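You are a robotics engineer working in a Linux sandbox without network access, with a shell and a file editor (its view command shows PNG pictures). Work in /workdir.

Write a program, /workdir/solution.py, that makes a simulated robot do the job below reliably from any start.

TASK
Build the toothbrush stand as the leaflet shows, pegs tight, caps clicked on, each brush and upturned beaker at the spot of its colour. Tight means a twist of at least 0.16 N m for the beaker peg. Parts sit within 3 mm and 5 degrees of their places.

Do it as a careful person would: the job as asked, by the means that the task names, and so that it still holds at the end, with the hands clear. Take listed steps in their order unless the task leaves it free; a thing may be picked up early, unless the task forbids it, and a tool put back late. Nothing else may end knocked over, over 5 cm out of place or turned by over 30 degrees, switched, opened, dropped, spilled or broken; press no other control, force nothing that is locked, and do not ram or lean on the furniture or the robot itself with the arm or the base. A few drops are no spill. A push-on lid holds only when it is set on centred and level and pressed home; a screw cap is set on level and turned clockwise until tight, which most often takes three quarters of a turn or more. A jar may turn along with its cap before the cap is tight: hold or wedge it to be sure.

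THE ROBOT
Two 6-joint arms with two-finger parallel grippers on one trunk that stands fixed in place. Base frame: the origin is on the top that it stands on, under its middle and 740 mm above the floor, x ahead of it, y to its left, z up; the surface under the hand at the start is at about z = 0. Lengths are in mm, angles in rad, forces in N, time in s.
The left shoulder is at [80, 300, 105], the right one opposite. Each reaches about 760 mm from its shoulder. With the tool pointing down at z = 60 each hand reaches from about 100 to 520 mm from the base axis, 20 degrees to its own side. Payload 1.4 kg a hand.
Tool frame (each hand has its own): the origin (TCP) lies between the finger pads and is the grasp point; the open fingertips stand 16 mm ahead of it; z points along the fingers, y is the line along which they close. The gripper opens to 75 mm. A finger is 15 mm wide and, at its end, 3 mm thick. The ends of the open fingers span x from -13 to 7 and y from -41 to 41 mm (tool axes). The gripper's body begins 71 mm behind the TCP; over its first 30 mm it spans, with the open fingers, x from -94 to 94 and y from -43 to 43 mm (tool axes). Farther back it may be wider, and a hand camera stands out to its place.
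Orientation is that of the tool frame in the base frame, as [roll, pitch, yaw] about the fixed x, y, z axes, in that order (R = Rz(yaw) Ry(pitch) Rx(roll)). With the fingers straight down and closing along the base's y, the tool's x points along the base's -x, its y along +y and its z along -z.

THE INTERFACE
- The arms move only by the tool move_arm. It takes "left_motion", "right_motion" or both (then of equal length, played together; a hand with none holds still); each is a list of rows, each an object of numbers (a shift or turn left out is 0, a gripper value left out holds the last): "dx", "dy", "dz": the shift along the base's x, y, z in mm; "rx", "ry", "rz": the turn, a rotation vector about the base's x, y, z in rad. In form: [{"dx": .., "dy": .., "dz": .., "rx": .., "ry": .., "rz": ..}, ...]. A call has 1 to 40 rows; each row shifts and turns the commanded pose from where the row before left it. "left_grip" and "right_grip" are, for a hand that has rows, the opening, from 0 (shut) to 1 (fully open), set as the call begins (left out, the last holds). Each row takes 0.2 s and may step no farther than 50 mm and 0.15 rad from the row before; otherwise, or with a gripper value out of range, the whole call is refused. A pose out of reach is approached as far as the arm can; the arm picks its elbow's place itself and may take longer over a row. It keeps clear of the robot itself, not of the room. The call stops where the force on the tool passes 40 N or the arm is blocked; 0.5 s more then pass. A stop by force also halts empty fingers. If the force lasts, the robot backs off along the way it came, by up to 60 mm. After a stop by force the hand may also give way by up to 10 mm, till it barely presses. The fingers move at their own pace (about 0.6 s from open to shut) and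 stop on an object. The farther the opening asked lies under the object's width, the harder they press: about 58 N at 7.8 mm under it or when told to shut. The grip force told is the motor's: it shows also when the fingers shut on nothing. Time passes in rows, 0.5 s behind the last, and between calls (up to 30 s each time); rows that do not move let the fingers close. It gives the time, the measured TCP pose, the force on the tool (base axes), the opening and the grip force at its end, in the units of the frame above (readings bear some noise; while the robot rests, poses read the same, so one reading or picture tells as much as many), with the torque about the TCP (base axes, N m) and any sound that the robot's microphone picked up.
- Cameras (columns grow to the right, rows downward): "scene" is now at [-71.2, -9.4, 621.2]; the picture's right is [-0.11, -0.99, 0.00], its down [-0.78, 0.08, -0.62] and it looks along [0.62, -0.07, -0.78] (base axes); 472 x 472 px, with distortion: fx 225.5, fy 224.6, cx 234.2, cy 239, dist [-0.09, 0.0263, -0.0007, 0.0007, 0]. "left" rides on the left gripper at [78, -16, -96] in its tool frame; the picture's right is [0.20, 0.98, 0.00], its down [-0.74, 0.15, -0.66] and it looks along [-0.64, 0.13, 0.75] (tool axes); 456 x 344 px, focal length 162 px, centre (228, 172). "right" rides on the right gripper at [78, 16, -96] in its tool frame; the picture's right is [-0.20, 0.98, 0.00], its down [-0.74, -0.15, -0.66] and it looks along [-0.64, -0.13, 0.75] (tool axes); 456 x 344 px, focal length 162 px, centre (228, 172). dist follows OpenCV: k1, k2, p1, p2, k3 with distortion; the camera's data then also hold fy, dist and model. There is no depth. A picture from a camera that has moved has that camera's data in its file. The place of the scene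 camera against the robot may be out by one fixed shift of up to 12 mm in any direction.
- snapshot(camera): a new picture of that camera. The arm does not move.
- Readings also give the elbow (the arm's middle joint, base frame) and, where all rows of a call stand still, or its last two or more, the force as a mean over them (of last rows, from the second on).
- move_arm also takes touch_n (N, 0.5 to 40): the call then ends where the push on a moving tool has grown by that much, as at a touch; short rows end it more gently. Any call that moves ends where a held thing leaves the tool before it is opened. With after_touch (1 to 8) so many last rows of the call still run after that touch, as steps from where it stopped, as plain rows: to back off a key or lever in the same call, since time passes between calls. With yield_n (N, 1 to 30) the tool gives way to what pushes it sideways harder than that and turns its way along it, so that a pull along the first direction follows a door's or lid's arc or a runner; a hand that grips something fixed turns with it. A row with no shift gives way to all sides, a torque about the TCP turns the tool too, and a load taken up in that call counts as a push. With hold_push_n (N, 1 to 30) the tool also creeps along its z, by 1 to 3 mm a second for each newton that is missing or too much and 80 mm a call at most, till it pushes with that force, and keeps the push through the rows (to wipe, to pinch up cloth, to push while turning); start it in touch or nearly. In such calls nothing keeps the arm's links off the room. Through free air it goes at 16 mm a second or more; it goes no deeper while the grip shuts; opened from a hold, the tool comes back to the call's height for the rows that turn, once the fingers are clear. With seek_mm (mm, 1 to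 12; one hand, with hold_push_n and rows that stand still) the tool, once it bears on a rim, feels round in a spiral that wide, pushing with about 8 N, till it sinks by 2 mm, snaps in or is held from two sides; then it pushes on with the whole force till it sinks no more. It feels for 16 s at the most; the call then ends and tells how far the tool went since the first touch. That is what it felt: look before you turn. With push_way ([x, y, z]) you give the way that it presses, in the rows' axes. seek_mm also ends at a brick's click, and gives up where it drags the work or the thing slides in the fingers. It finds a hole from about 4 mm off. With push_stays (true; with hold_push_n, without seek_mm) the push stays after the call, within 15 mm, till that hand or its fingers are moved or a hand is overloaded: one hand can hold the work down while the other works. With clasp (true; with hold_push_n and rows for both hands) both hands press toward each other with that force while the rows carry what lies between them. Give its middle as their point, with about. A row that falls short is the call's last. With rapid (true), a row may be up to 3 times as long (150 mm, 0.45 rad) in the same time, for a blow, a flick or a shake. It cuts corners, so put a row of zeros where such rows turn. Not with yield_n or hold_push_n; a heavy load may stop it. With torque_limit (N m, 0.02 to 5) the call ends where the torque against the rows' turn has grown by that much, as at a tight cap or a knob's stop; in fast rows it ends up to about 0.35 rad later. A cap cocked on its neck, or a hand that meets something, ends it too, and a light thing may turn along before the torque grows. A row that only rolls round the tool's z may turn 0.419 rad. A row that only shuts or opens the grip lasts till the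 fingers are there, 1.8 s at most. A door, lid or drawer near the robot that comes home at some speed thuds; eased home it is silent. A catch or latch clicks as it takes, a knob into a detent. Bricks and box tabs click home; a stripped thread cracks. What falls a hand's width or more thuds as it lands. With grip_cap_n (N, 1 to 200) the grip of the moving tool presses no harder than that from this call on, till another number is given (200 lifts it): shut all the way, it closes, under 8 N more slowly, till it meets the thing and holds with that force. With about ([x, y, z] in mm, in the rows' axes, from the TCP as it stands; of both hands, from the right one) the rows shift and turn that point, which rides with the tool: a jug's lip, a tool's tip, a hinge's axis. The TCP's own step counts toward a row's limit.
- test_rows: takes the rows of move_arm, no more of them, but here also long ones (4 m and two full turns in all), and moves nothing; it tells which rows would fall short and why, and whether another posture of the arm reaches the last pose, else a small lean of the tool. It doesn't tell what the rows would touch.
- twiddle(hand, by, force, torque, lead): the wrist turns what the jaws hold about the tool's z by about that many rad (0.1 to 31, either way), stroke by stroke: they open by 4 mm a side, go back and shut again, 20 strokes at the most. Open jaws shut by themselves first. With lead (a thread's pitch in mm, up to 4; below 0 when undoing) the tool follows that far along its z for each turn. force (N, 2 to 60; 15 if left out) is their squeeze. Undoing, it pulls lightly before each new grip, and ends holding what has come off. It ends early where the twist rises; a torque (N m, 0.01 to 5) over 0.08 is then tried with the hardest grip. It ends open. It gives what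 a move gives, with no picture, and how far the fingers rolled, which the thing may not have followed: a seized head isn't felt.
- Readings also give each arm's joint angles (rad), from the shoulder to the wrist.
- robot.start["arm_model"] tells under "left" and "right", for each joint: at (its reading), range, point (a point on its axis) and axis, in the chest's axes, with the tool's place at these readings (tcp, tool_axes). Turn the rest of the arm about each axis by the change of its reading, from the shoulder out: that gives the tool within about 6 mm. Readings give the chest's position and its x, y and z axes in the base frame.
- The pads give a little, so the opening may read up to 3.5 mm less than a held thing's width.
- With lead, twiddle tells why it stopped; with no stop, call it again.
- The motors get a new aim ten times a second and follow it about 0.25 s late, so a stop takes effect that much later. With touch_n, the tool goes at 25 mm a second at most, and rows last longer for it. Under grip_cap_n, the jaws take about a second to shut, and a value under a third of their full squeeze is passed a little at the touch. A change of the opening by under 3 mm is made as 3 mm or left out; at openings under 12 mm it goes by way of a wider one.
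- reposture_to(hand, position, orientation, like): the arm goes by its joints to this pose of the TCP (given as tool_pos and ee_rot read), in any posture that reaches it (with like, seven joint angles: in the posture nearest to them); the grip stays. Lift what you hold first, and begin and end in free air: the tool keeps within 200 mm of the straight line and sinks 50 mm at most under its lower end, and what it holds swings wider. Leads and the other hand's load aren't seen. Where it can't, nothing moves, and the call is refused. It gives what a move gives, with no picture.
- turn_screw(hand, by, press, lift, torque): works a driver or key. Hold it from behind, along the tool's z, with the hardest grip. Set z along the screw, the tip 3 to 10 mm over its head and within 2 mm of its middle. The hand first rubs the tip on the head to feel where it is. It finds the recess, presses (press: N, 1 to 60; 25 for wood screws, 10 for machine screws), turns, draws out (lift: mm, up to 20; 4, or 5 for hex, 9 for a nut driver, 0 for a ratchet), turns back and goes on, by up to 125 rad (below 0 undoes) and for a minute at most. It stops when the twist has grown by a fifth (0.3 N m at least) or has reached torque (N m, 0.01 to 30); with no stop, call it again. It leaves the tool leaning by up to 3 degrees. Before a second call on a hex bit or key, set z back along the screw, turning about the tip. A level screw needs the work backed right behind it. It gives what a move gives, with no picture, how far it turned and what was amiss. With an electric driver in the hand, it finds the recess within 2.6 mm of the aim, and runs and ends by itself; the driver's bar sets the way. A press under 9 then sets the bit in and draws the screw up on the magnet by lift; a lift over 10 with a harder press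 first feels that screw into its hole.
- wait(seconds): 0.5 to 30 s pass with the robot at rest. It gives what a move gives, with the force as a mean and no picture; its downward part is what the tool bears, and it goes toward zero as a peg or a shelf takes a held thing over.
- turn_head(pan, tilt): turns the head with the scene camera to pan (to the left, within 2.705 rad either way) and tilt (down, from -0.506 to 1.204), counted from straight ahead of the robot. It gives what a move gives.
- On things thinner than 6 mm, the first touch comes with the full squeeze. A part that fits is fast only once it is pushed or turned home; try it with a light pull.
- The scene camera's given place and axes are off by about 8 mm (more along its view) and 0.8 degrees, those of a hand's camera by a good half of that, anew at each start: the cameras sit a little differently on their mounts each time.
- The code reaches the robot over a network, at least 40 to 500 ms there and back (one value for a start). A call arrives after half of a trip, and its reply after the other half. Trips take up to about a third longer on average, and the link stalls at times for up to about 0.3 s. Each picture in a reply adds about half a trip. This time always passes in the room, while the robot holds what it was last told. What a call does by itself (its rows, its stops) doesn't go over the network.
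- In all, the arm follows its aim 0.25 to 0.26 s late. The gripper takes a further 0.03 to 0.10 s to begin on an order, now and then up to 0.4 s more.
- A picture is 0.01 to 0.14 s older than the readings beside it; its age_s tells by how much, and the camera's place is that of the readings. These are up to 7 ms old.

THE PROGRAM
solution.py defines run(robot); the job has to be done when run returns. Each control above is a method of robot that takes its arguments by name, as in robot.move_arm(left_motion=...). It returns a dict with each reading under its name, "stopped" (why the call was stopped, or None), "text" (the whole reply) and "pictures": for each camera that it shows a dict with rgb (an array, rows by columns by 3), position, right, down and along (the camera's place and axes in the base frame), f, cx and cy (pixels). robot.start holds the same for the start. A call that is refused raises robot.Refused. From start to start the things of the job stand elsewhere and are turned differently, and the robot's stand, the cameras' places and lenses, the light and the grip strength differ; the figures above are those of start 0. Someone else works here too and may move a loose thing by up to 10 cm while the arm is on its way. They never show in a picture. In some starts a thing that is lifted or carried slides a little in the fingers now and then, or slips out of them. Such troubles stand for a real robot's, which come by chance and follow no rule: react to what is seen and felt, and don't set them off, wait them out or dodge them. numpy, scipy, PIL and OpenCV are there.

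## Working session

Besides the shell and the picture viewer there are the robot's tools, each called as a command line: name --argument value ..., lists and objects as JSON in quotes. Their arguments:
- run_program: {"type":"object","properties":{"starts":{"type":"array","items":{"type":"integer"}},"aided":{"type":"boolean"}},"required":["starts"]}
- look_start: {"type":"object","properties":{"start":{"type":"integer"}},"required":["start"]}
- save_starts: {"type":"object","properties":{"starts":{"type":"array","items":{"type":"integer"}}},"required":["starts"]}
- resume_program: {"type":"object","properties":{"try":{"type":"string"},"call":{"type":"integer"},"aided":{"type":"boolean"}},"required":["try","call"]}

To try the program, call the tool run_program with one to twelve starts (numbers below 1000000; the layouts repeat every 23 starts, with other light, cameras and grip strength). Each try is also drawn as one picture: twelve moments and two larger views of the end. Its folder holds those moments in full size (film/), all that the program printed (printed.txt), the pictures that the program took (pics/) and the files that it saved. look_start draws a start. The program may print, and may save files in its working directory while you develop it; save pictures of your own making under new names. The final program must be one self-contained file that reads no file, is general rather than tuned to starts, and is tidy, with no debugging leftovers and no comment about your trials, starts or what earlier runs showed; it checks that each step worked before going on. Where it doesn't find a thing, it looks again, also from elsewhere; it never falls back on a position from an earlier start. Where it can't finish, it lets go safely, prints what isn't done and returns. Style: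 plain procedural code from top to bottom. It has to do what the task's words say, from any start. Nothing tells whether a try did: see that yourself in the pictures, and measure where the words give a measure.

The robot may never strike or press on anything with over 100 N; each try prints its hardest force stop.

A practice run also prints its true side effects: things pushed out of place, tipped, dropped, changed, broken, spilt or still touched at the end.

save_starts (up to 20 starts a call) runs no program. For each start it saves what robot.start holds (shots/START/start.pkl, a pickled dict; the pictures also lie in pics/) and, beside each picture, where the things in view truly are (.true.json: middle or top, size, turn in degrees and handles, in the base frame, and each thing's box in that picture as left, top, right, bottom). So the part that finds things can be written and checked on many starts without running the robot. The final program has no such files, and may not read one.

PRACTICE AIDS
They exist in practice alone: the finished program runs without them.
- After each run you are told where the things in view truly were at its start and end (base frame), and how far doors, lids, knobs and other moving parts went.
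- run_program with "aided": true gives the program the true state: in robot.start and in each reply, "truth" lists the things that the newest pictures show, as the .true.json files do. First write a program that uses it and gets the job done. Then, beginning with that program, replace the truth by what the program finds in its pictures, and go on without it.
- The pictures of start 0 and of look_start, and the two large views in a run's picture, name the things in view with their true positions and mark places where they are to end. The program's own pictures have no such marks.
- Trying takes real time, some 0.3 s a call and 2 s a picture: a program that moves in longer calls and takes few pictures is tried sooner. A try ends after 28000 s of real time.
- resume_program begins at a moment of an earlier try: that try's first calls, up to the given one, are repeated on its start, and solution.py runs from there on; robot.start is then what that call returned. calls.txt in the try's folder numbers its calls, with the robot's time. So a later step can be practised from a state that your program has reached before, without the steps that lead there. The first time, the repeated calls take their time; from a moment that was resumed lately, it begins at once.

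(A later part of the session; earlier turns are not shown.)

```bash
cd /workdir/dev; export OMP_NUM_THREADS=1; python st.py 026_start6 408 414 416 418 434 437 sc=4 crop=150,50,330,230 cols=3 >/dev/null
```

```text
(no output)
```

View /workdir/v/st.png

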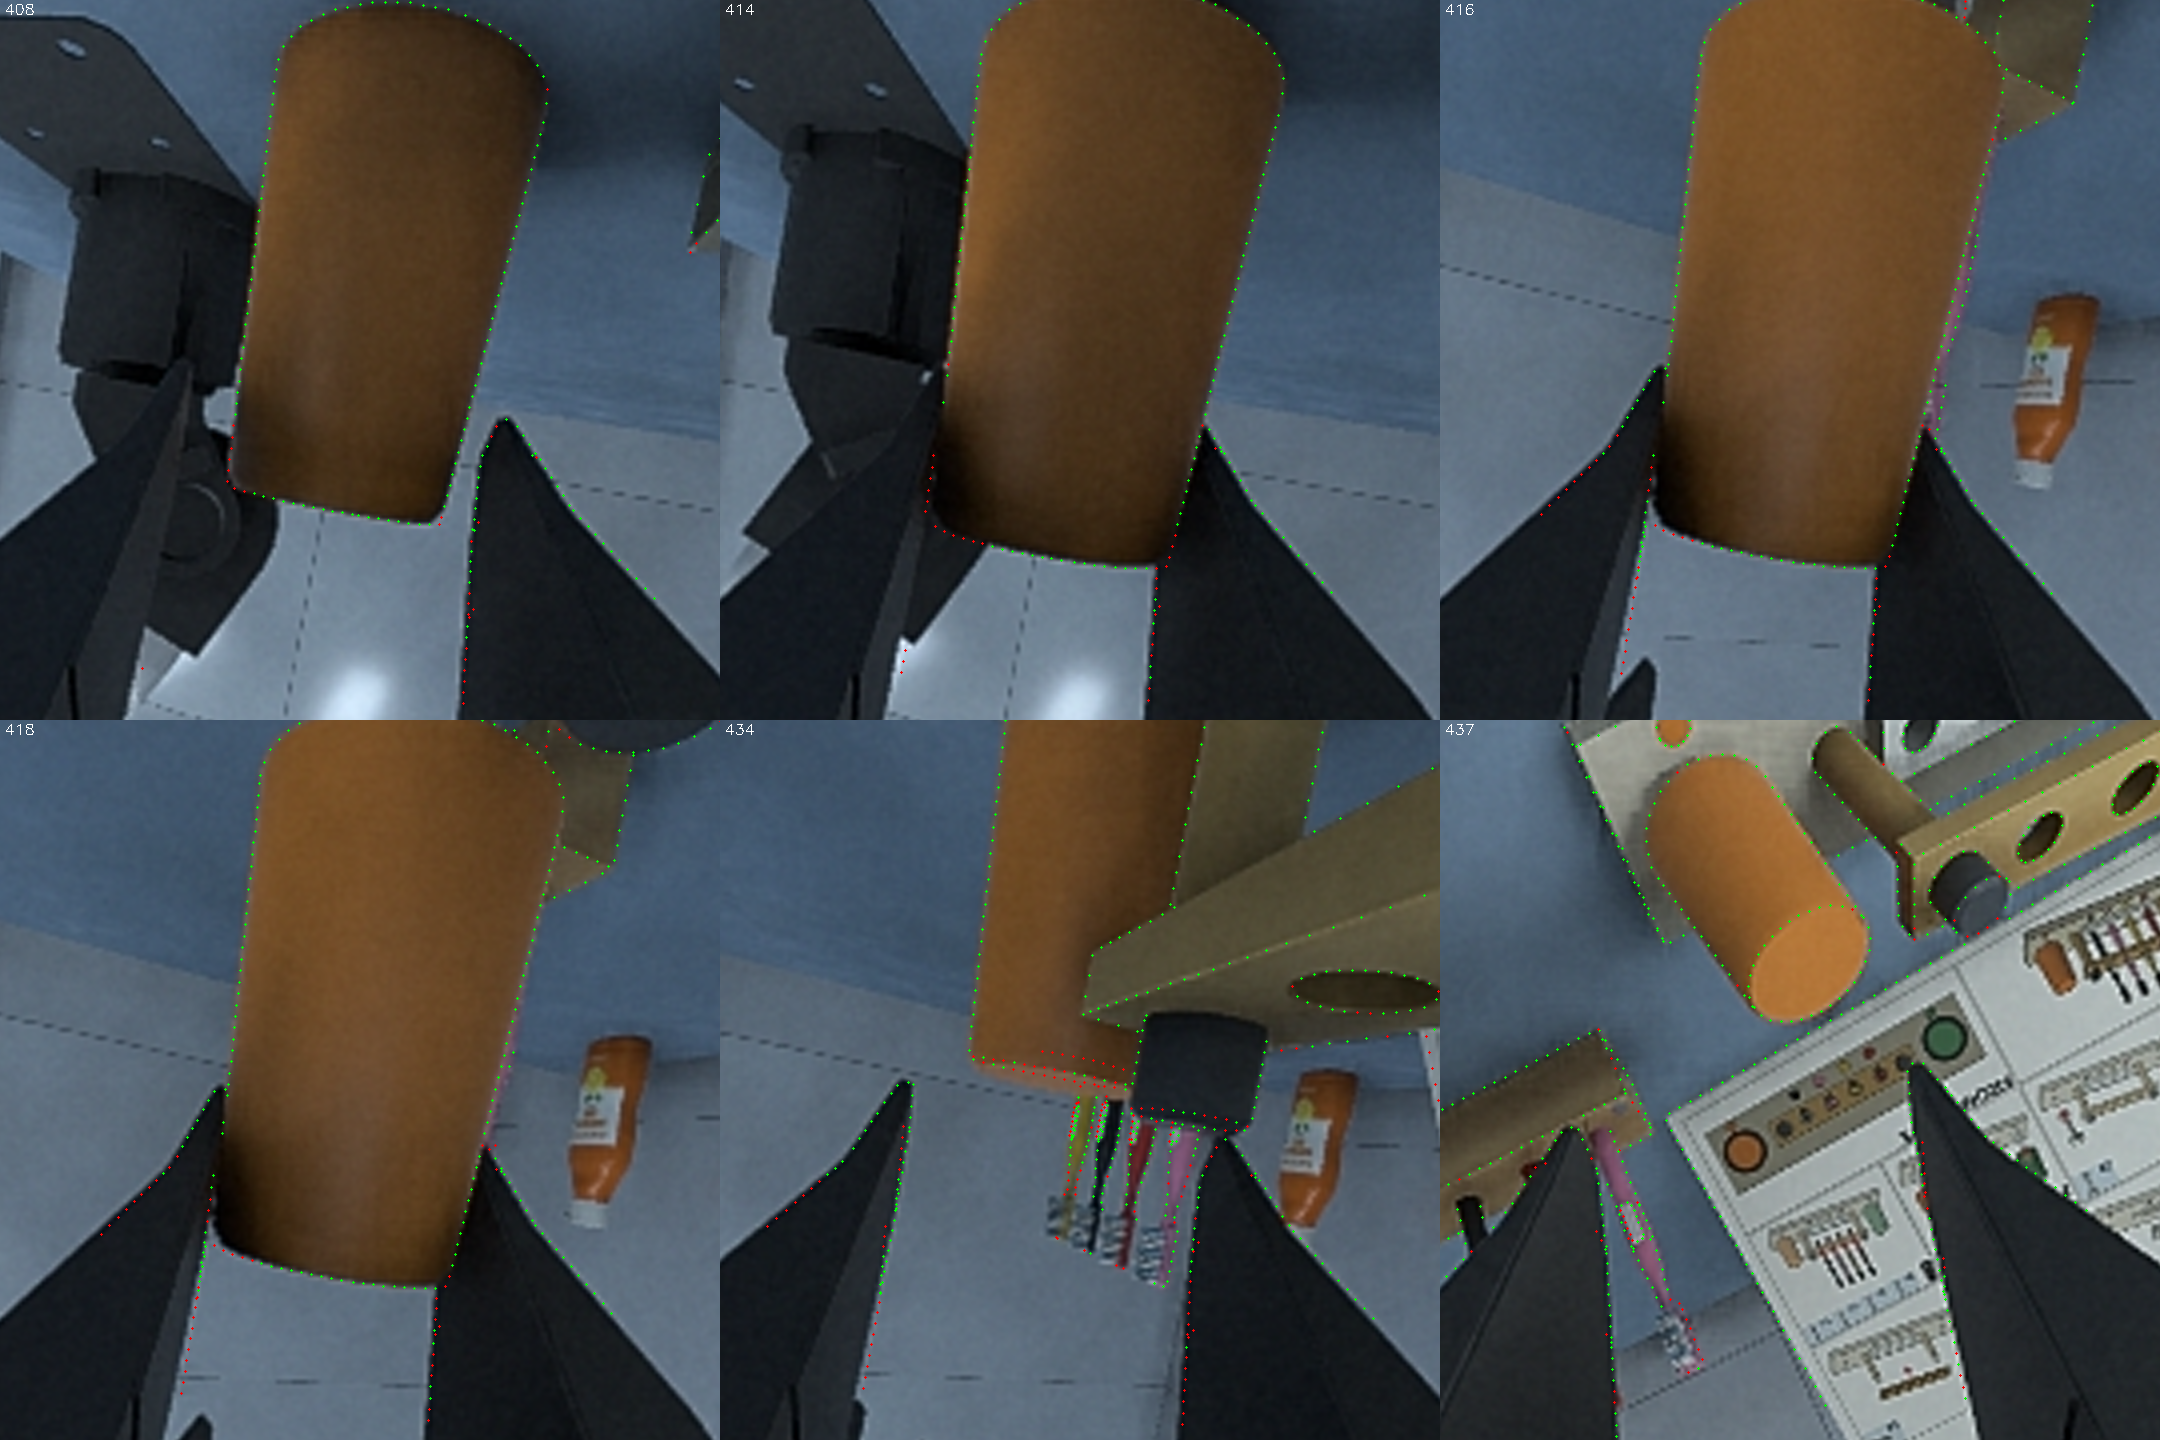

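```bash
cd /workdir/dev; export OMP_NUM_THREADS=1; cat > dims2.py <<'EOF'
from st import *
import dims
m=S
def mk(p): return [m.cone(0,0,p.z0,p.z1,p.d0,p.d1,'smooth'),m.cone(0,0,p.z1,p.h,p.d1,p.d2,'smooth')]
dims.builders=lambda m:{'beaker':(dict(z0=.3,z1=83,h=86,d0=55.8,d1=46.5,d2=41),mk)}
P={}
files=[f for r in('018_start3','018_start5','026_start1','026_start2','026_start4','026_start6') for f in sorted(glob.glob('/workdir/runs/%s/st_*.pkl'%r))]
data=[]
for f in files:
    try: st,(cam,pic),first=pickle.load(open(f,'rb'))
    except Exception: continue
    if cam=='scene' or int(f[-8:-4])<28: continue
    B=[t for t in st['things'] if t.name=='beaker' and t.pose is not None]
    eye=np.array(pic['position'])
    if any(t.holder or (t.place is None and not t.handled and np.linalg.norm(t.pose[:3,3]-eye)<330) for t in B): data.append(f)
print(len(data))
for it in range(3):
    acc={};dims.cache={};d={**dims.builders(m)['beaker'][0],**P.get('beaker',{})};m.KINDS['beaker'].solids=mk(m.Bag(**d))
    for f in data:
        v,first=restore(f)
        for t in m.world.things:
            if t.name!='beaker' and t.pose is not None and (t.name=='foot' or any(t is x for x in first)): m.track(t,v)
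        for t in m.named('beaker'):
            if t.pose is None or not (t.holder is v.arm or (not t.handled and np.linalg.norm(t.pose[:3,3]-m.eye_of(v)[0][:3,3])<330)): continue
            if not t.holder: t.pose=m.shift(*t.pose[:2,3])
            pose=m.expected(t,v)[0];s=m.fit(v,m.stage(v),t,pose,np.diag([2,2,2,.02,.02,1e-6]))
            if not m.convincing(s) or s.share<.3: continue
            a={};dims.gather(m,[],[(t,v,s)],a,P)
            for e in a.get('beaker',[]):
                e['id']=(f,t.paint);e['T']=m.adjoint(np.linalg.inv(t.pose))*[3,.4,3,.005,.05,.005] if t.holder else np.diag([3,3,.4,.001,.001,1e-6])
                e['p0']=m.untwist(np.linalg.inv(s.pose)@pose)
                acc.setdefault('beaker',[]).append(e)
    P['beaker']=dims.solve('beaker',acc['beaker'],d,np.array([.2,3,.15,1,3,3]))
EOF
timeout 570 python dims2.py
```

```text
164
    shifted post [ 2.76 -0.39 -0.18  0.   -0.03 -0.  ]
    shifted bridge [-0.14 -0.    0.07 -0.    0.02 -0.  ]
    shifted foot [ 0.02 -4.63  0.08 -0.01  0.   -0.  ]
    shifted foot [ 0.29  4.53  0.37  0.   -0.   -0.  ]
    shifted peg [-0.32 -0.54 -0.99 -0.   -0.01  0.01]
    shifted foot [ 0.5   2.37  0.51  0.01  0.   -0.01]
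    shifted peg [ 1.09 -2.89 -0.17 -0.03 -0.01  0.01]
    shifted foot [ 3.58  1.8  -2.25  0.01 -0.01 -0.01]
    shifted foot [-3.3  -1.87  0.06 -0.02  0.    0.  ]
    shifted foot [ 0.3   0.88  2.03  0.07  0.01 -0.  ]
beaker 69 mad 0.13 z0=-0.01(0.14) z1=83.72(0.11) h=86.4(0.10) d0=55.77(0.07) d1=46.85(0.06) d2=43.51(0.24)
    shifted post [ 2.83 -0.38 -0.18  0.   -0.03 -0.  ]
    shifted bridge [-0.14 -0.    0.06 -0.    0.02 -0.  ]
    shifted foot [ 0.04 -4.7   0.08 -0.01 -0.   -0.  ]
    shifted foot [ 0.3   4.53  0.38  0.    0.   -0.  ]
    shifted peg [-0.29 -0.55 -0.93 -0.   -0.01  0.  ]
    shifted foot [ 0.5   2.36  0.52  0.01  0.   -0.01]
    shifted peg [ 1.07 -2.9  -0.11 -0.03 -0.01  0.01]
    shifted foot [ 3.59  1.8  -2.25  0.01 -0.01 -0.01]
    shifted bridge [-2.39 -0.72  0.2  -0.    0.    0.  ]
    shifted foot [-3.39 -1.87  0.06 -0.02  0.    0.  ]
    shifted foot [ 0.3   0.88  2.03  0.07  0.01 -0.  ]
beaker 69 mad 0.12 z0=0.01(0.14) z1=82.99(0.12) h=86.49(0.09) d0=55.64(0.07) d1=47.0(0.06) d2=43.36(0.16)
    shifted post [ 2.74 -0.4  -0.27  0.   -0.03 -0.  ]
    shifted bridge [-0.14 -0.    0.07 -0.    0.02 -0.  ]
    shifted foot [ 0.04 -4.73  0.07 -0.02 -0.   -0.  ]
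    shifted foot [ 0.3   4.53  0.38  0.    0.   -0.  ]
    shifted peg [-0.31 -0.54 -0.98 -0.   -0.01  0.  ]
    shifted foot [ 0.5   2.35  0.51  0.01  0.   -0.01]
    shifted peg [ 1.1  -2.9  -0.13 -0.03 -0.01  0.01]
    shifted foot [ 3.58  1.83 -2.24  0.01 -0.01 -0.01]
    shifted foot [-3.29 -1.87  0.06 -0.02  0.    0.  ]
    shifted foot [ 0.3   0.88  2.03  0.07  0.01 -0.  ]
beaker 69 mad 0.12 z0=0.06(0.14) z1=82.73(0.13) h=86.53(0.09) d0=55.63(0.07) d1=47.07(0.06) d2=43.4(0.14)
```

```bash
cd /workdir; python - <<'EOF'
import cv2,numpy as np
ims=[cv2.imread(f'runs/026_start{s}/film.png')[600:,640:] for s in (2,4,6)]
ims.append(cv2.imread('runs/026_start6/film.png')[600:,:640])
cv2.imwrite('v/a.png',cv2.resize(np.vstack([np.hstack(ims[:2]),np.hstack(ims[2:])]),None,fx=1.4,fy=1.4,interpolation=cv2.INTER_CUBIC))
EOF
awk '/move brush red/{f=1} f' runs/026_start6/log.txt | grep -v "^#.*  look\|^  look\|shifted \(beaker\|cap\|bridge\|post\|dish\|foot\)" | cut -c1-130 | tail -n 75 | awk 'NR<12 || NR>45'; grep -n "stopped\|Setback\|heard" runs/026_start[246]/log.txt | cut -c1-220 | head -50
```

```text
move brush red right tilt 75 cost 9.4 [255.  -7.  27.] t=1046
    reach [-3.7 -1.5 -0. ]
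    reach [-0.8  1.6  0.5]
    gap 10.8 54.9
#513    shifted brush [ 1.07 -7.8  -0.03 -0.02 -0.01 -0.03]
    held [ 0.362 -0.079 -0.412 -0.007  0.012  0.011] 10.8
#515    shifted brush [-0.73  1.82  0.32 -0.   -0.02 -0.05]
    held [ 0.474 -0.118 -0.551 -0.011  0.025  0.011] 10.8
    held [ 0.541 -0.173 -0.404 -0.015  0.036  0.011] 10.8
    peck [-1.6  3.5 83.4 15.   4.5 -5.1] [-1.  3.  3.] t=1079
    rub [-2.8  3.4 84.  14.6 13.7 -7.6] [ 1. -0.  1.] t=1081
    rub [-2.3  3.2  4.  11.1 29.1 -1. ] [ 1. -3.  2.] t=1182
    held [ 0.213 -0.396 -0.342 -0.027  0.085  0.012] 10.8
    peck [-5.8  2.7  3.5 14.3 25.  -6.9] [-2.  1.  2.] t=1187
    rub [-6.9  3.1  4.5 18.  30.5 -4.6] [ 0. -3.  0.] t=1189
Setback: out of the right arm's reach
== checkpoint 589 t=1189 cpu=96
Setback: no clear way for the right arm
== checkpoint 590 t=1189 cpu=99
Setback: no clear way for the right arm
== checkpoint 591 t=1189 cpu=103
Setback: no clear way for the right arm
== checkpoint 592 t=1189 cpu=107
== checkpoint 596 t=1205 cpu=107
move brush red left tilt 60 cost 7.5 [255.  -7.  27.] t=1205
    shifted brush [-3.06  6.02 -0.16  0.04  0.01  0.01]
    shifted brush [ 0.27  5.1   0.31  0.02 -0.   -0.02]
Setback: the brush is not where it was
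== checkpoint 600 t=1219 cpu=110
ABORT
END t=1219 cpu=110
runs/026_start2/log.txt:131:      #149 move_arm None ['heard: snap']
runs/026_start2/log.txt:158:      #182 move_arm None ['heard: snap']
runs/026_start2/log.txt:166:Setback: the peg lies elsewhere than thought
runs/026_start2/log.txt:177:      #201 move_arm stopped in row 27 (left hand): the held thing left the tool; the commanded pose is now the measured one ['stopped in row 27 (left hand): the held thing left the tool; the c
runs/026_start2/log.txt:178:Setback: the peg slipped out of the fingers
runs/026_start2/log.txt:325:Setback: the beaker does not sit right
runs/026_start2/log.txt:388:Setback: the brush does not sit right
runs/026_start2/log.txt:503:Setback: the brush does not sit right
runs/026_start2/log.txt:570:Setback: the brush does not go in
runs/026_start4/log.txt:87:Setback: the right arm was stopped on its way
runs/026_start4/log.txt:146:      #163 move_arm None ['heard: snap']
runs/026_start4/log.txt:167:Setback: the fingers did not close on the cap
runs/026_start4/log.txt:199:      #227 move_arm None ['heard: snap']
runs/026_start4/log.txt:297:      #382 move_arm stopped in row 19 (right hand): the held thing left the tool; the commanded pose is now the measured one ['stopped in row 19 (right hand): the held thing left the tool; the
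runs/026_start4/log.txt:348:Setback: the beaker does not sit right
runs/026_start4/log.txt:369:Setback: the beaker does not sit right
runs/026_start4/log.txt:483:Setback: the brush does not sit right
runs/026_start4/log.txt:534:Setback: out of the right arm's reach
runs/026_start6/log.txt:145:      #161 move_arm None ['heard: snap']
runs/026_start6/log.txt:170:      #185 move_arm None ['heard: snap']
runs/026_start6/log.txt:239:Setback: the peg lies elsewhere than thought
runs/026_start6/log.txt:456:Setback: out of the right arm's reach
runs/026_start6/log.txt:459:Setback: no clear way for the right arm
runs/026_start6/log.txt:462:Setback: no clear way for the right arm
runs/026_start6/log.txt:465:Setback: no clear way for the right arm
runs/026_start6/log.txt:476:Setback: the brush is not where it was
```

View /workdir/v/a.png

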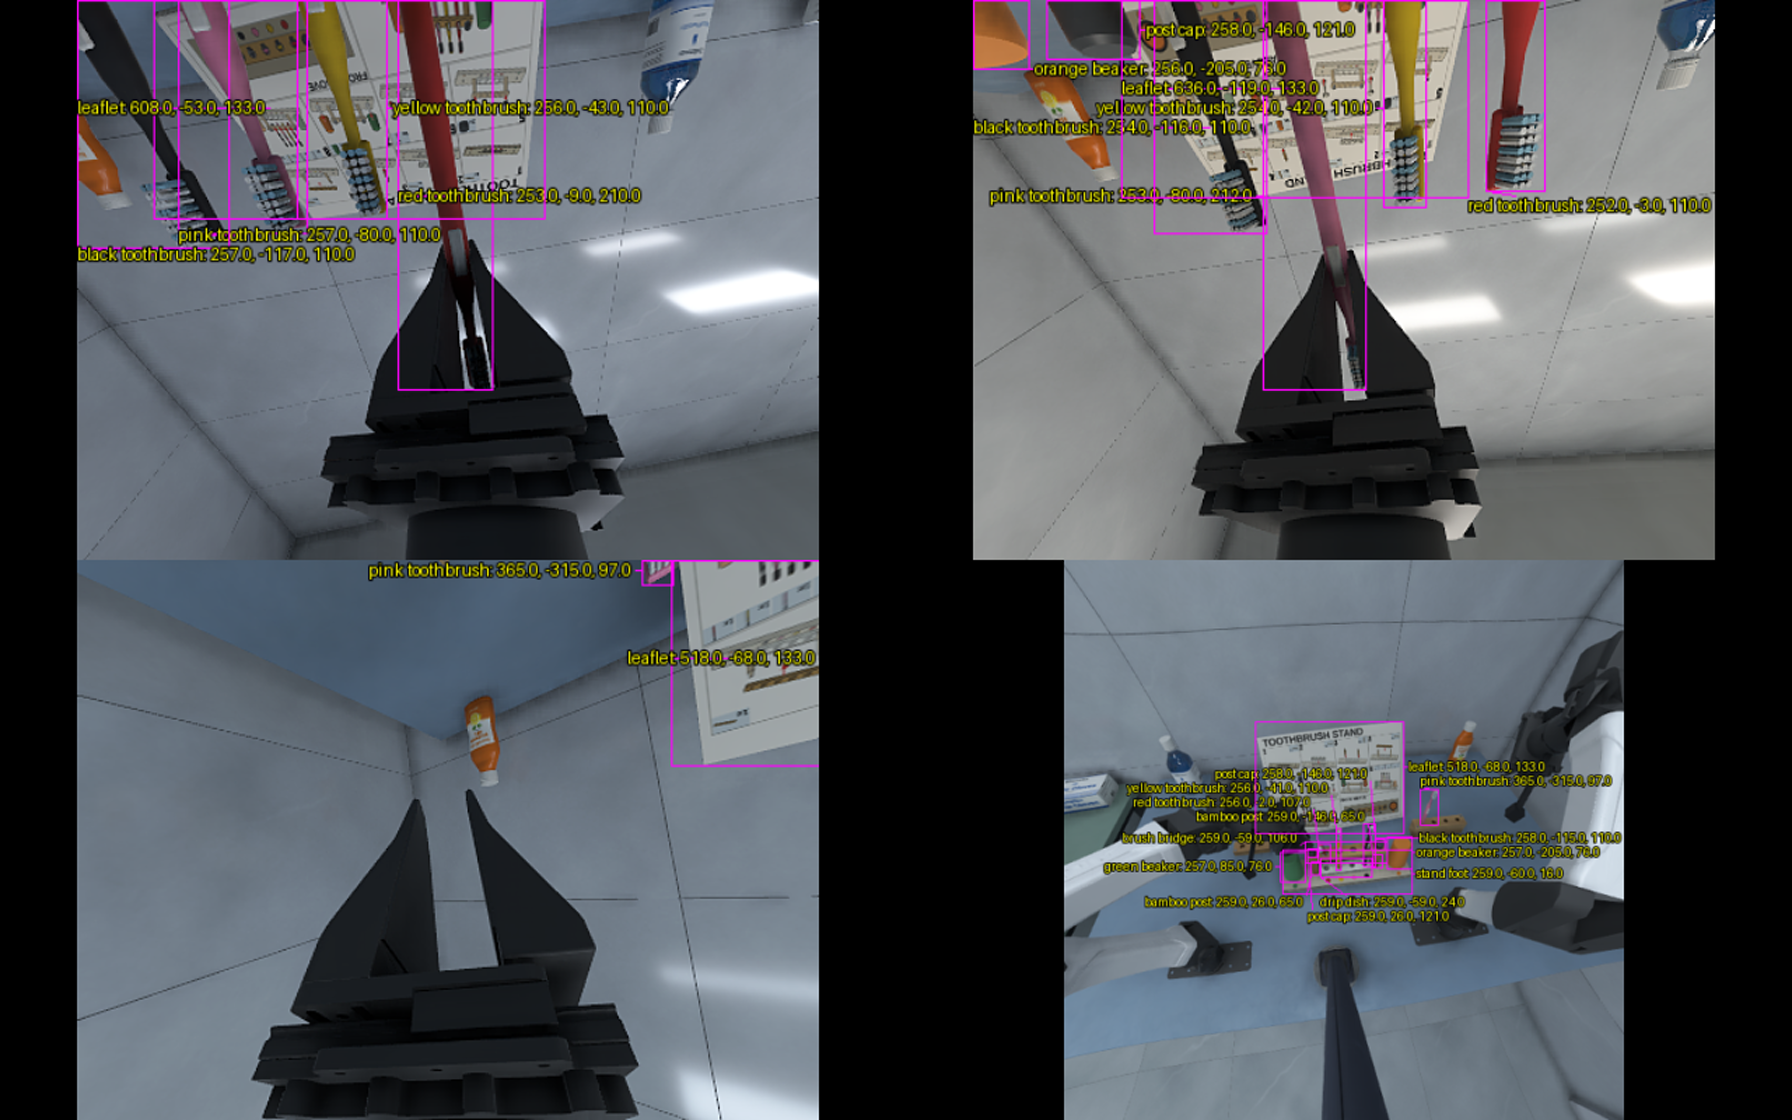

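```bash
cd /workdir; cat > /tmp/e1.py <<'EOF'
import sys; sys.path.insert(0,'/workdir/dev')
from ed import sub
import re,glob
# parts
sub('b_parts','BEAKER = [cone(0, 0, 0.3, 86.2, 55.5, 45.8)]','BEAKER = [cone(0, 0, 0, 82.7, 55.65, 47.1, "smooth"), cone(0, 0, 82.7, 86.4, 47.1, 43.4, "smooth")]')
sub('b_parts','''holds=(), turns=24, squeeze=200, spare=7.0):''','''holds=(), turns=24, squeeze=200, vague=0.0):''')
sub('b_parts','''    Each hold is (x, z, width, reach): a point of the thing that comes between the pads, reach mm ahead of the TCP.
''','''    Each hold is (x, z, width, reach): a point of the thing that comes between the pads, reach mm ahead of the TCP.
    One picture leaves the distance of a thin thing vague by a share of it.
''')
sub('b_parts','squeeze=squeeze, spare=spare, grasps=None,','squeeze=squeeze, vague=vague, grasps=None,')
sub('b_parts','holds=[(0, 112, 11.5, 6)], spare=5),','holds=[(0, 113, 11.5, 6)], vague=0.03),')
sub('b_parts','holds=[(0, 66, 49, 4)], squeeze=14),','holds=[(0, 66, 49, 4)], squeeze=14, vague=0.004),')
sub('b_parts','''care=0.5, play=(0.3, 0.003, 0.03), drop=0.0, spiral=0.5):
    """How a thing goes into its place.

    Its ends pass rims at these heights over the place, with the hand tilted to it by no more than tilts. Let go,
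    it sinks by drop and rests with some play: sideways, in tilt and in yaw.
    """
    return Bag(rims=rims, lift=max([24] + [rim + 14 for rim in rims]), ends=np.array(ends, float), tilts=tilts, care=care,
               play=play, drop=drop, spiral=spiral)
''','''care=0.5, play=(0.3, 0.003, 0.03), spiral=0.5, deep=False):
    """How a thing goes into its place.

    Its ends pass rims at these heights over the place, with the hand tilted to it by no more than tilts. Let go,
    it rests with some play: sideways, in tilt and in yaw. A deep joint is a loose one that is entered far from the hand.
    """
    return Bag(rims=rims, lift=max([24] + [rim + 14 for rim in rims]), ends=np.array(ends, float), tilts=tilts, care=care,
               play=play, spiral=spiral, deep=deep)
''')
sub('b_parts','play=(1, 0.02, 0.1), spiral=0.8),','play=(1, 0.02, 0.1), spiral=0.8, deep=True),')
sub('b_parts','play=(2, 0.015, 0), spiral=1.5),','play=(1, 0, 0), spiral=1.5, deep=True),')
sub('b_parts','''joint([86, 5.7], tilts=(-0.3, 1.35), play=(2, 0.03, 0.1), drop=8, spiral=1.2),''','''joint([94.8, 15], tilts=(-0.3, 1.35), care=1.5, play=(1, 0.015, 0.12), spiral=1.2, deep=True),''')
sub('b_parts','TIGHT, THREAD, PATIENCE = 0.16, 8 * PI, 14','TIGHT, THREAD, SPARE, PATIENCE = 0.16, 8 * PI, 7.0, 30')
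# arm
sub('c_arm','''    + [(x, 3, -12, 6.5) for x in (1, -10, -21)] + [(x, 5, -26, 9) for x in (-1, -18, -35)] \\
    + [(x, 8, -42, 12) for x in (-3, -28, -53)] + [(x, 12, -59, 14) for x in (-3, -30, -58, -85)]
''','''    + [(x, y, -12, 6.5) for x, y in ((1, 1.5), (-10, 0), (-21, -2))] + [(x, y, -26, 9) for x, y in ((-1, 3), (-18, -1), (-33, -4))] \\
    + [(x, y, -42, 12) for x, y in ((-3, 7), (-28, -1), (-50, -6))] \\
    + [(x, y, -59, 14) for x, y in ((-3, 13), (-30, 6), (-58, 0), (-85, -6))]
''')
# vision
sub('e_vision','''def fit(view, scenery, thing, pose, root):
''','''def vagueness(thing, pose):
    """The covariance of what one picture cannot tell: how far off a thing is, and how it leans toward the camera."""
    middle = thing.points.mean(0)
    ray = middle + pose[:3, 3] @ pose[:3, :3]
    across = np.cross(unit(ray), [0, 0, 1])
    root = np.c_[np.r_[ray, 0, 0, 0], np.r_[np.cross(middle, across), across]] * thing.vague
    return root @ root.T


def fit(view, scenery, thing, pose, root):
''')
sub('e_vision','''    weight = np.linalg.cholesky(inv(inv(information) + np.diag((thing.coarse + 2 * (not view.arm)) * MODEL_ERROR) ** 2)).T
''','''    model_error = np.diag((thing.coarse + 2 * (not view.arm)) * MODEL_ERROR) ** 2 + vagueness(thing, fitted)
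    weight = np.linalg.cholesky(inv(inv(information) + model_error)).T
''')
sub('e_vision','''    middle = thing.points.mean(0)
    ray''','''    middle = thing.solids[0].centre
    ray''')
sub('e_vision','slot=None, coarse=3, loose=False)','slot=None, coarse=3, vague=0, loose=False)')
sub('f_find','np.diag(2 * thing.coarse * MODEL_ERROR) ** 2\n','np.diag(2 * thing.coarse * MODEL_ERROR) ** 2 + vagueness(thing, pose)\n')
sub('y_setup','''points=kind.points, coarse=kind.coarse, loose=bool(kind.holds) or name == "foot",
                                      holder=None, handled=False, threaded=False, place=None, support=None,
                                      sighting=None, missed=[], stops=[], haunts=[],''','''points=kind.points, coarse=kind.coarse, vague=kind.vague,
                                      loose=bool(kind.holds) or name == "foot", holder=None, handled=False, engaged=False,
                                      place=None, support=None, sighting=None, tries=0, missed=[], stops=[], haunts=[],''')
sub('y_setup','parked=True, lag','parked=True, watching=False, lag')
for f in glob.glob('/workdir/src/*.py'):
    s=open(f).read();open(f,'w').write(s.replace('.threaded','.engaged').replace('thing.kind.spare','SPARE'))
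# planning
sub('g_plan','def clearance(arm, joints, gap, load=NOTHING, ignoring=None):','def clearance(arm, joints, gap, load=NOTHING, ignoring=None, beside=None):')
sub('g_plan','''    Large parts count as padded, and the wrist has to stay ahead of the shoulder's axis.
''','''    Large parts count as padded, and the wrist has to stay ahead of the shoulder's axis. The other arm is taken to be
    at rest, unless its joints are given as beside.
''')
sub('g_plan','''    centres, radii = robot_balls(arm, joints, np.r_[hand_balls(arm, gap), np.c_[load, np.full(len(load), 2)]])
''','''    centres, radii = robot_balls(arm, joints, np.r_[hand_balls(arm, gap), load])
''')
sub('g_plan','''    far_centres, far_radii = robot_balls(other, other.rest, hand_balls(other, FULL_GAP))
''','''    far_centres, far_radii = robot_balls(other, other.rest if beside is None else beside,
                                         np.r_[hand_balls(other, FULL_GAP), load_of(other)])
''')
sub('g_plan','NOTHING = np.zeros((0, 3))','NOTHING = np.zeros((0, 4))')
sub('g_plan','''def load_of(arm):
    return carry(arm.held.pose, arm.held.points) if arm.held else NOTHING


''','')
sub('g_plan','''def clearance(''','''def load_of(arm):
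    """Small balls along the edges of the held thing."""
    return np.pad(carry(arm.held.pose, arm.held.points), ((0, 0), (0, 1)), constant_values=2) if arm.held else NOTHING


def clearance(''')
sub('g_plan','''    ends, load = np.array([arm.joints, goal]), load_of(arm)
    at_ends = clearance(arm, ends, gap, load)
''','''    ends, load, beside = np.array([arm.joints, goal]), load_of(arm), other_arm(arm).joints
    at_ends = clearance(arm, ends, gap, load, beside=beside)
''')
sub('g_plan','return clearance(arm, joints, gap, load) >= needed','return clearance(arm, joints, gap, load, beside=beside) >= needed')
# moving
sub('h_move','''def go(arm, goal, gap=None):
    """Takes the arm round all known things to a posture; the other arm makes way first."""
    park(other_arm(arm))
''','''def drive(arm, goal, gap=None):
    """Takes the arm round all known things to a posture."""
''')
sub('h_move','''        go(arm, arm.rest)
        arm.parked = True
''','''        drive(arm, arm.rest)
        arm.parked, arm.watching = True, False


def go(arm, goal, gap=None):
    """Drives to a posture once the other arm has made way."""
    if arm.watching:
        park(arm)
    park(other_arm(arm))
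    drive(arm, goal, gap)
''')
sub('h_move','''    arm.clicked |= "snap" in reply["text"] or "click" in reply["text"]
''','''    arm.clicked |= "snap" in reply["text"] or "click" in reply["text"]
    for cap in named("cap") if "pop" in reply["text"] else []:
        cap.place = None
''')
# survey
sub('i_survey','''    thing.pose, thing.place, thing.handled, thing.joint, thing.stops = None, None, True, JOINTS["table"], []
''','''    thing.pose, thing.place, thing.joint, thing.stops = None, None, JOINTS["table"], []
    thing.handled, thing.engaged = True, False
''')
sub('i_survey','''    found = find(thing, view, carry(before, thing.points.mean(0)), least)
''','''    found = not thing.engaged and find(thing, view, carry(before, thing.points.mean(0)), least)
''') if 0 else None
sub('f_find','thing.loose and not thing.holder and thing.place is None and not','thing.loose and not (thing.holder or thing.engaged) and not')
sub('i_survey','''def in_view(arm, joints, points):
    """Which points lie in the free part of the hand camera's picture, unless something hides them."""
    to_eye = inv(true_frames(arm, joints)[6] @ arm.mount.pose)
''','''def in_view(arm, joints, points, beside=None):
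    """Which points lie in the free part of the hand camera's picture, unless something or the other arm hides them."""
    to_eye, other = inv(true_frames(arm, joints)[6] @ arm.mount.pose), other_arm(arm)
    centres, radii = robot_balls(other, other.rest if beside is None else beside, hand_balls(other, other.gap))
''')
sub('i_survey','''    return inside


def look_from''','''    return inside & ~behind_arms(Bag(centres=carry(to_eye, centres), radii=radii), np.c_[x, y, z])


def look_from''')
sub('j_grasp','''    strain = 0.3 * joints[0, :, 4] ** 2 + 0.05 * joints[0, :, 5] ** 2 + 8 * np.maximum(0.75 - joints[..., 2].min(0), 0)
''','''    strain = 0.3 * joints[0, :, 4] ** 2 + 0.05 * joints[0, :, 5] ** 2 + 8 * np.maximum(0.75 - joints[..., 2].min(0), 0) \\
        + 8 * np.maximum(np.abs(joints[..., 4:]).max(0) - HIGHEST[4:] + 0.2, 0).sum(1)
''')
sub('j_grasp','''    sites += [site(thing, *stop) for stop in thing.stops + (list(stopovers(thing, count)) if count else [])]
''','''    sites += [site(thing, *stop) for stop in thing.stops + (list(stopovers(thing, count)) if count and not thing.engaged else [])]
''')
# steps
sub('k_steps','''def look(arm, *first):
    return study(snap(arm.side), first)
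''','''def look(arm, *first):
    """Looks with the hand, and before that with the other one if it keeps watch. Tells what the better picture shows."""
    helper = other_arm(arm)
    watched = study(snap(helper.side), first) if helper.watching else [None] * len(first)
    return [other or own for other, own in zip(watched, study(snap(arm.side), first))]
''')
sub('k_steps','(end.support, end.goal @ shift(z=-end.joint.drop), end.joint)','(end.support, end.goal, end.joint)')
sub('k_steps','tool_now(arm) @ thing.pose, goal_of(move) @ shift(z=-joint.drop)','tool_now(arm) @ thing.pose, goal_of(move)')
sub('k_steps','''def draw_out(arm, rim):''','''def keep_watch(arm):
    """Posts the other hand where its camera sees from the side how the held thing goes in, if there is such a place."""
    helper, goal, lift = other_arm(arm), goal_of(arm.move), arm.move.joint.lift
    tools = np.array([tool_for(arm, height) for height in (lift, lift / 2, 0)] + [tool_for(arm, 0) @ shift(z=-arm.move.back)])
    stations = joints_for(arm, tools, 0.3)
    points = carry(goal, [(0, 0, z) for z in np.linspace(0, lift + 50, 9)])
    options = np.concatenate([lookouts(helper, points[2:-2], distance) for distance in (230, 290)])
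    for station in stations[~np.isnan(stations[:, 0])]:
        options = options[clearance(helper, options, FULL_GAP, beside=station) > 20] if len(options) else options

    def worth(joints):
        ray = points[4] - (true_frames(helper, joints)[6] @ helper.mount.pose)[:3, 3]
        seen = in_view(helper, joints, points, stations[0]).mean() + in_view(helper, joints, points[:5], stations[2]).mean()
        return seen * (0.5 + abs(unit(ray) @ tools[0, :3, Y])) / (300 + norm(ray))

    for joints in sorted(options[:150], key=worth, reverse=True)[:4]:
        try:
            drive(helper, joints)
        except NoWay:
            continue
        helper.watching = True
        print("    watch %d options, worth %.2f" % (len(options), 500 * worth(joints)), (true_frames(helper, joints)[6] @ helper.mount.pose)[:3, 3].round())  # dev
        return


def draw_out(arm, rim):''')
sub('k_steps','''def peck(arm, rim, aside):
    """Comes down on an opening, a little aside of where its middle is thought to be."""
    if arm.move.joint.play[0] > 0.8:
        slide(arm, shift(*aside) @ tool_for(arm, rim + 4), 3)
        slide(arm, shift(*aside) @ tool_for(arm, rim - 5.5), 2.5, free=False)
    else:
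        swoop(arm, shift(*aside) @ tool_for(arm, rim), goal_of(arm.move)[:3, 3] + [0, 0, rim], 3.5)


''','')
sub('k_steps','''    long, firm = len(joint.ends) > 1, joint is not JOINTS["bridge"] and joint is not JOINTS["cap"]
''','''    long, firm = len(joint.ends) > 1, joint is not JOINTS["bridge"] and joint is not JOINTS["cap"]
    depth = 6 if joint.deep else 3.5
''')
sub('k_steps','''            peck(arm, rim, lead + stray)
''','''            swoop(arm, shift(*lead + stray) @ tool_for(arm, rim), goal_of(move)[:3, 3] + [0, 0, rim], depth + 2 * joint.deep)
''')
sub('k_steps','''        if rim - 4 < height(arm) < (rim - 1.5 if joint is JOINTS["bridge"] else np.inf):
            press(arm, shift(*stray) @ shift(z=rim - 6) @ goal_of(move), [0, 0, -1])
''','''        if rim - depth - 0.5 < height(arm) < (rim - 1.5 if joint is JOINTS["bridge"] else np.inf):
            press(arm, shift(*stray) @ shift(z=rim - depth - 2.5) @ goal_of(move), [0, 0, -1])
''')
sub('k_steps','if height(arm) < rim - 3.5:','if height(arm) < rim - depth:')
s=open('/workdir/src/k_steps.py').read()
a=s.index('def lower(arm):');b=s.index('def push_home')
s=s[:a]+'''def set_down(arm):
    slide(arm, tool_for(arm, 8))
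    slide(arm, tool_for(arm, -1.5), 2.5, free=False)
    state(arm, "down")  # dev


def centre(arm):
    """Lands a loosely fitting thing, and lands it anew until it is in the middle of its play."""
    def miss():
        return (tool_now(arm) @ arm.held.pose - goal_of(arm.move))[:3] @ [0, 0, 85, 1] * [1, 1, 0]

    lead = np.zeros(3)
    slide(arm, tool_for(arm, 7))
    check_held(arm)
    for _ in range(6):
        swoop(arm, shift(*lead) @ tool_for(arm, 0), carry(goal_of(arm.move), [0, 0, 85]), 2)
        lead -= 0.5 * np.clip(miss(), -3, 3)
        state(arm, "centre %s" % miss().round(1))  # dev
        check_held(arm)
        state(arm, "      seen %s" % miss().round(1))  # dev
        if norm(miss()) < 1.1 and height(arm) < 2:
            break


'''+s[b:]
open('/workdir/src/k_steps.py','w').write(s)
sub('k_steps','''    if not arm.clicked:
        raise Setback("the cap does not click on")''','''    if not (arm.clicked or arm.held.engaged):
        raise Setback("the cap does not click on")''')
sub('k_steps','''        bring(arm, joint.lift)
        for rim in joint.rims:
            pass_rim(arm, rim)
''','''        bring(arm, joint.lift)
    if joint.deep:
        keep_watch(arm)
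    for rim in [] if thing.engaged else joint.rims:
        pass_rim(arm, rim)
''')
sub('k_steps','''    elif not joint.drop:
        lower(arm)
    let_go(arm)
''','''    elif arm.move.place is None:
        set_down(arm)
    else:
        centre(arm)
    let_go(arm)
''')
s=open('/workdir/src/k_steps.py').read()
a=s.index('def in_place(thing):');b=s.index('def finish(')
s=s[:a]+'''def sits(thing, sideways, yaw=PI):
    """Whether a thing, as last seen, sits upright at its place on the foot, to within some mm and rad."""
    rest = named("foot")[0].pose @ thing.place
    miss, lean = middle_of(thing) - middle_of(thing, rest), norm(thing.pose[:3, Z] - rest[:3, Z])
    turned = abs(untwist(inv(rest) @ thing.pose)[5]) if thing.kind.symmetry == 1 else 0
    if yaw < PI: print("placed", thing.name, thing.paint, miss.round(1), "%.3f yaw %.2f" % (lean, untwist(inv(rest) @ thing.pose)[5]), thing.sighting and "q %.2f" % thing.sighting.quality, "t=%.0f" % world.robot.time)  # dev
    return norm(miss[:2]) < sideways and abs(miss[Z]) < 3.5 and lean < 0.085 and turned < yaw


def check_placed(thing):
    """Opens a place again if a second look bears out that the thing sits badly. A loose part may need only setting right."""
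    limits = (2.1, 0.09) if thing.joint.deep and thing.tries < 4 else (4.5, 1.0)
    if not sits(thing, *limits):
        loosen(thing, 0.3 * play_of(thing))
        seen = look_closely(thing)
        if not (seen and sits(thing, *limits)):
            thing.engaged = seen and thing.joint.deep and sits(thing, 6)
            thing.place = None
            raise Setback("the %s does not sit right" % thing.name)


'''+s[b:]
open('/workdir/src/k_steps.py','w').write(s)
sub('k_steps','''        thing.place = move.place
    elif not (look''','''        thing.place, thing.engaged = move.place, True
    elif not (look''')
sub('k_steps','''        thing.place = move.place
        check_placed(thing)
''','''        thing.place, thing.engaged, thing.tries = move.place, True, thing.tries + 1
        check_placed(thing)
''')
sub('k_steps','shift(SPOTS[k, 0], 0, 27))','shift(SPOTS[k, 0], 0, 17.7))')
sub('k_steps','''    if move.place is not None or move.goal is not move.origin.goal:
        thing.missed = []
''','''    if move.place is not None or move.goal is not move.origin.goal:
        thing.missed = []
    park(other_arm(arm))
''')
EOF
python /tmp/e1.py; grep -n "drop\|spare" src/*.py dev/t8.py dev/fakebot.py dev/tail.py| cut -c1-160
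```

```text
dev/t8.py:21:            a.held=t.holder=None;t.pose=G@m.shift(z=-mv.joint.drop);a.joints=m.joints_for(a,G@mv.grasp@m.shift(z=-mv.back))
```

```bash
cd /workdir; wc -l src/*.py; ls dev; ls runs | tail -20; nproc; free -g
```

```text
  117 src/a_geometry.py
  122 src/b_parts.py
  117 src/c_arm.py
  121 src/d_filter.py
  233 src/e_vision.py
  140 src/f_find.py
  108 src/g_plan.py
  183 src/h_move.py
  239 src/i_survey.py
  116 src/j_grasp.py
  481 src/k_steps.py
   31 src/y_setup.py
   13 src/z_run.py
 2021 total
an1.py
an10.py
an11.py
an12.py
an13.py
an14.py
an15.py
an16.py
an17.py
an18.py
an19.py
an2.py
an20.py
an3.py
an3g.py
an4.py
an5.py
an6.py
an7.py
an8.py
an9.py
build.py
dims.json
dims.py
dims2.py
e1.py
e2.py
ed.py
fake.py
fakebot.py
fitkin.py
foot_views.pkl
h.py
lib0.py
mont.py
pecks.py
plot.py
st.py
t1.py
t10.py
t11.py
t12.py
t13.py
t14.py
t15.py
t2.py
t3.py
t4.py
t5.py
t6.py
t7.py
t8.py
t9.py
t_colors.py
tail.py
vis0.py
x1.py
x10.py
x11.py
x2.py
x3.py
x4.py
x5.py
x6.py
x7.py
x8.py
x9.py
014_start1
014_start3
014_start5
015_start5
016_start5
017_start5
018_start0
018_start1
018_start3
018_start5
019_start1
020_start1
021_start22
022_start0
023_start0
024_start0
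026_start1
026_start2
026_start4
026_start6
2
               total        used        free      shared  buff/cache   available
Mem:               3           0           3           0           0           3
Swap:              0           0           0
```

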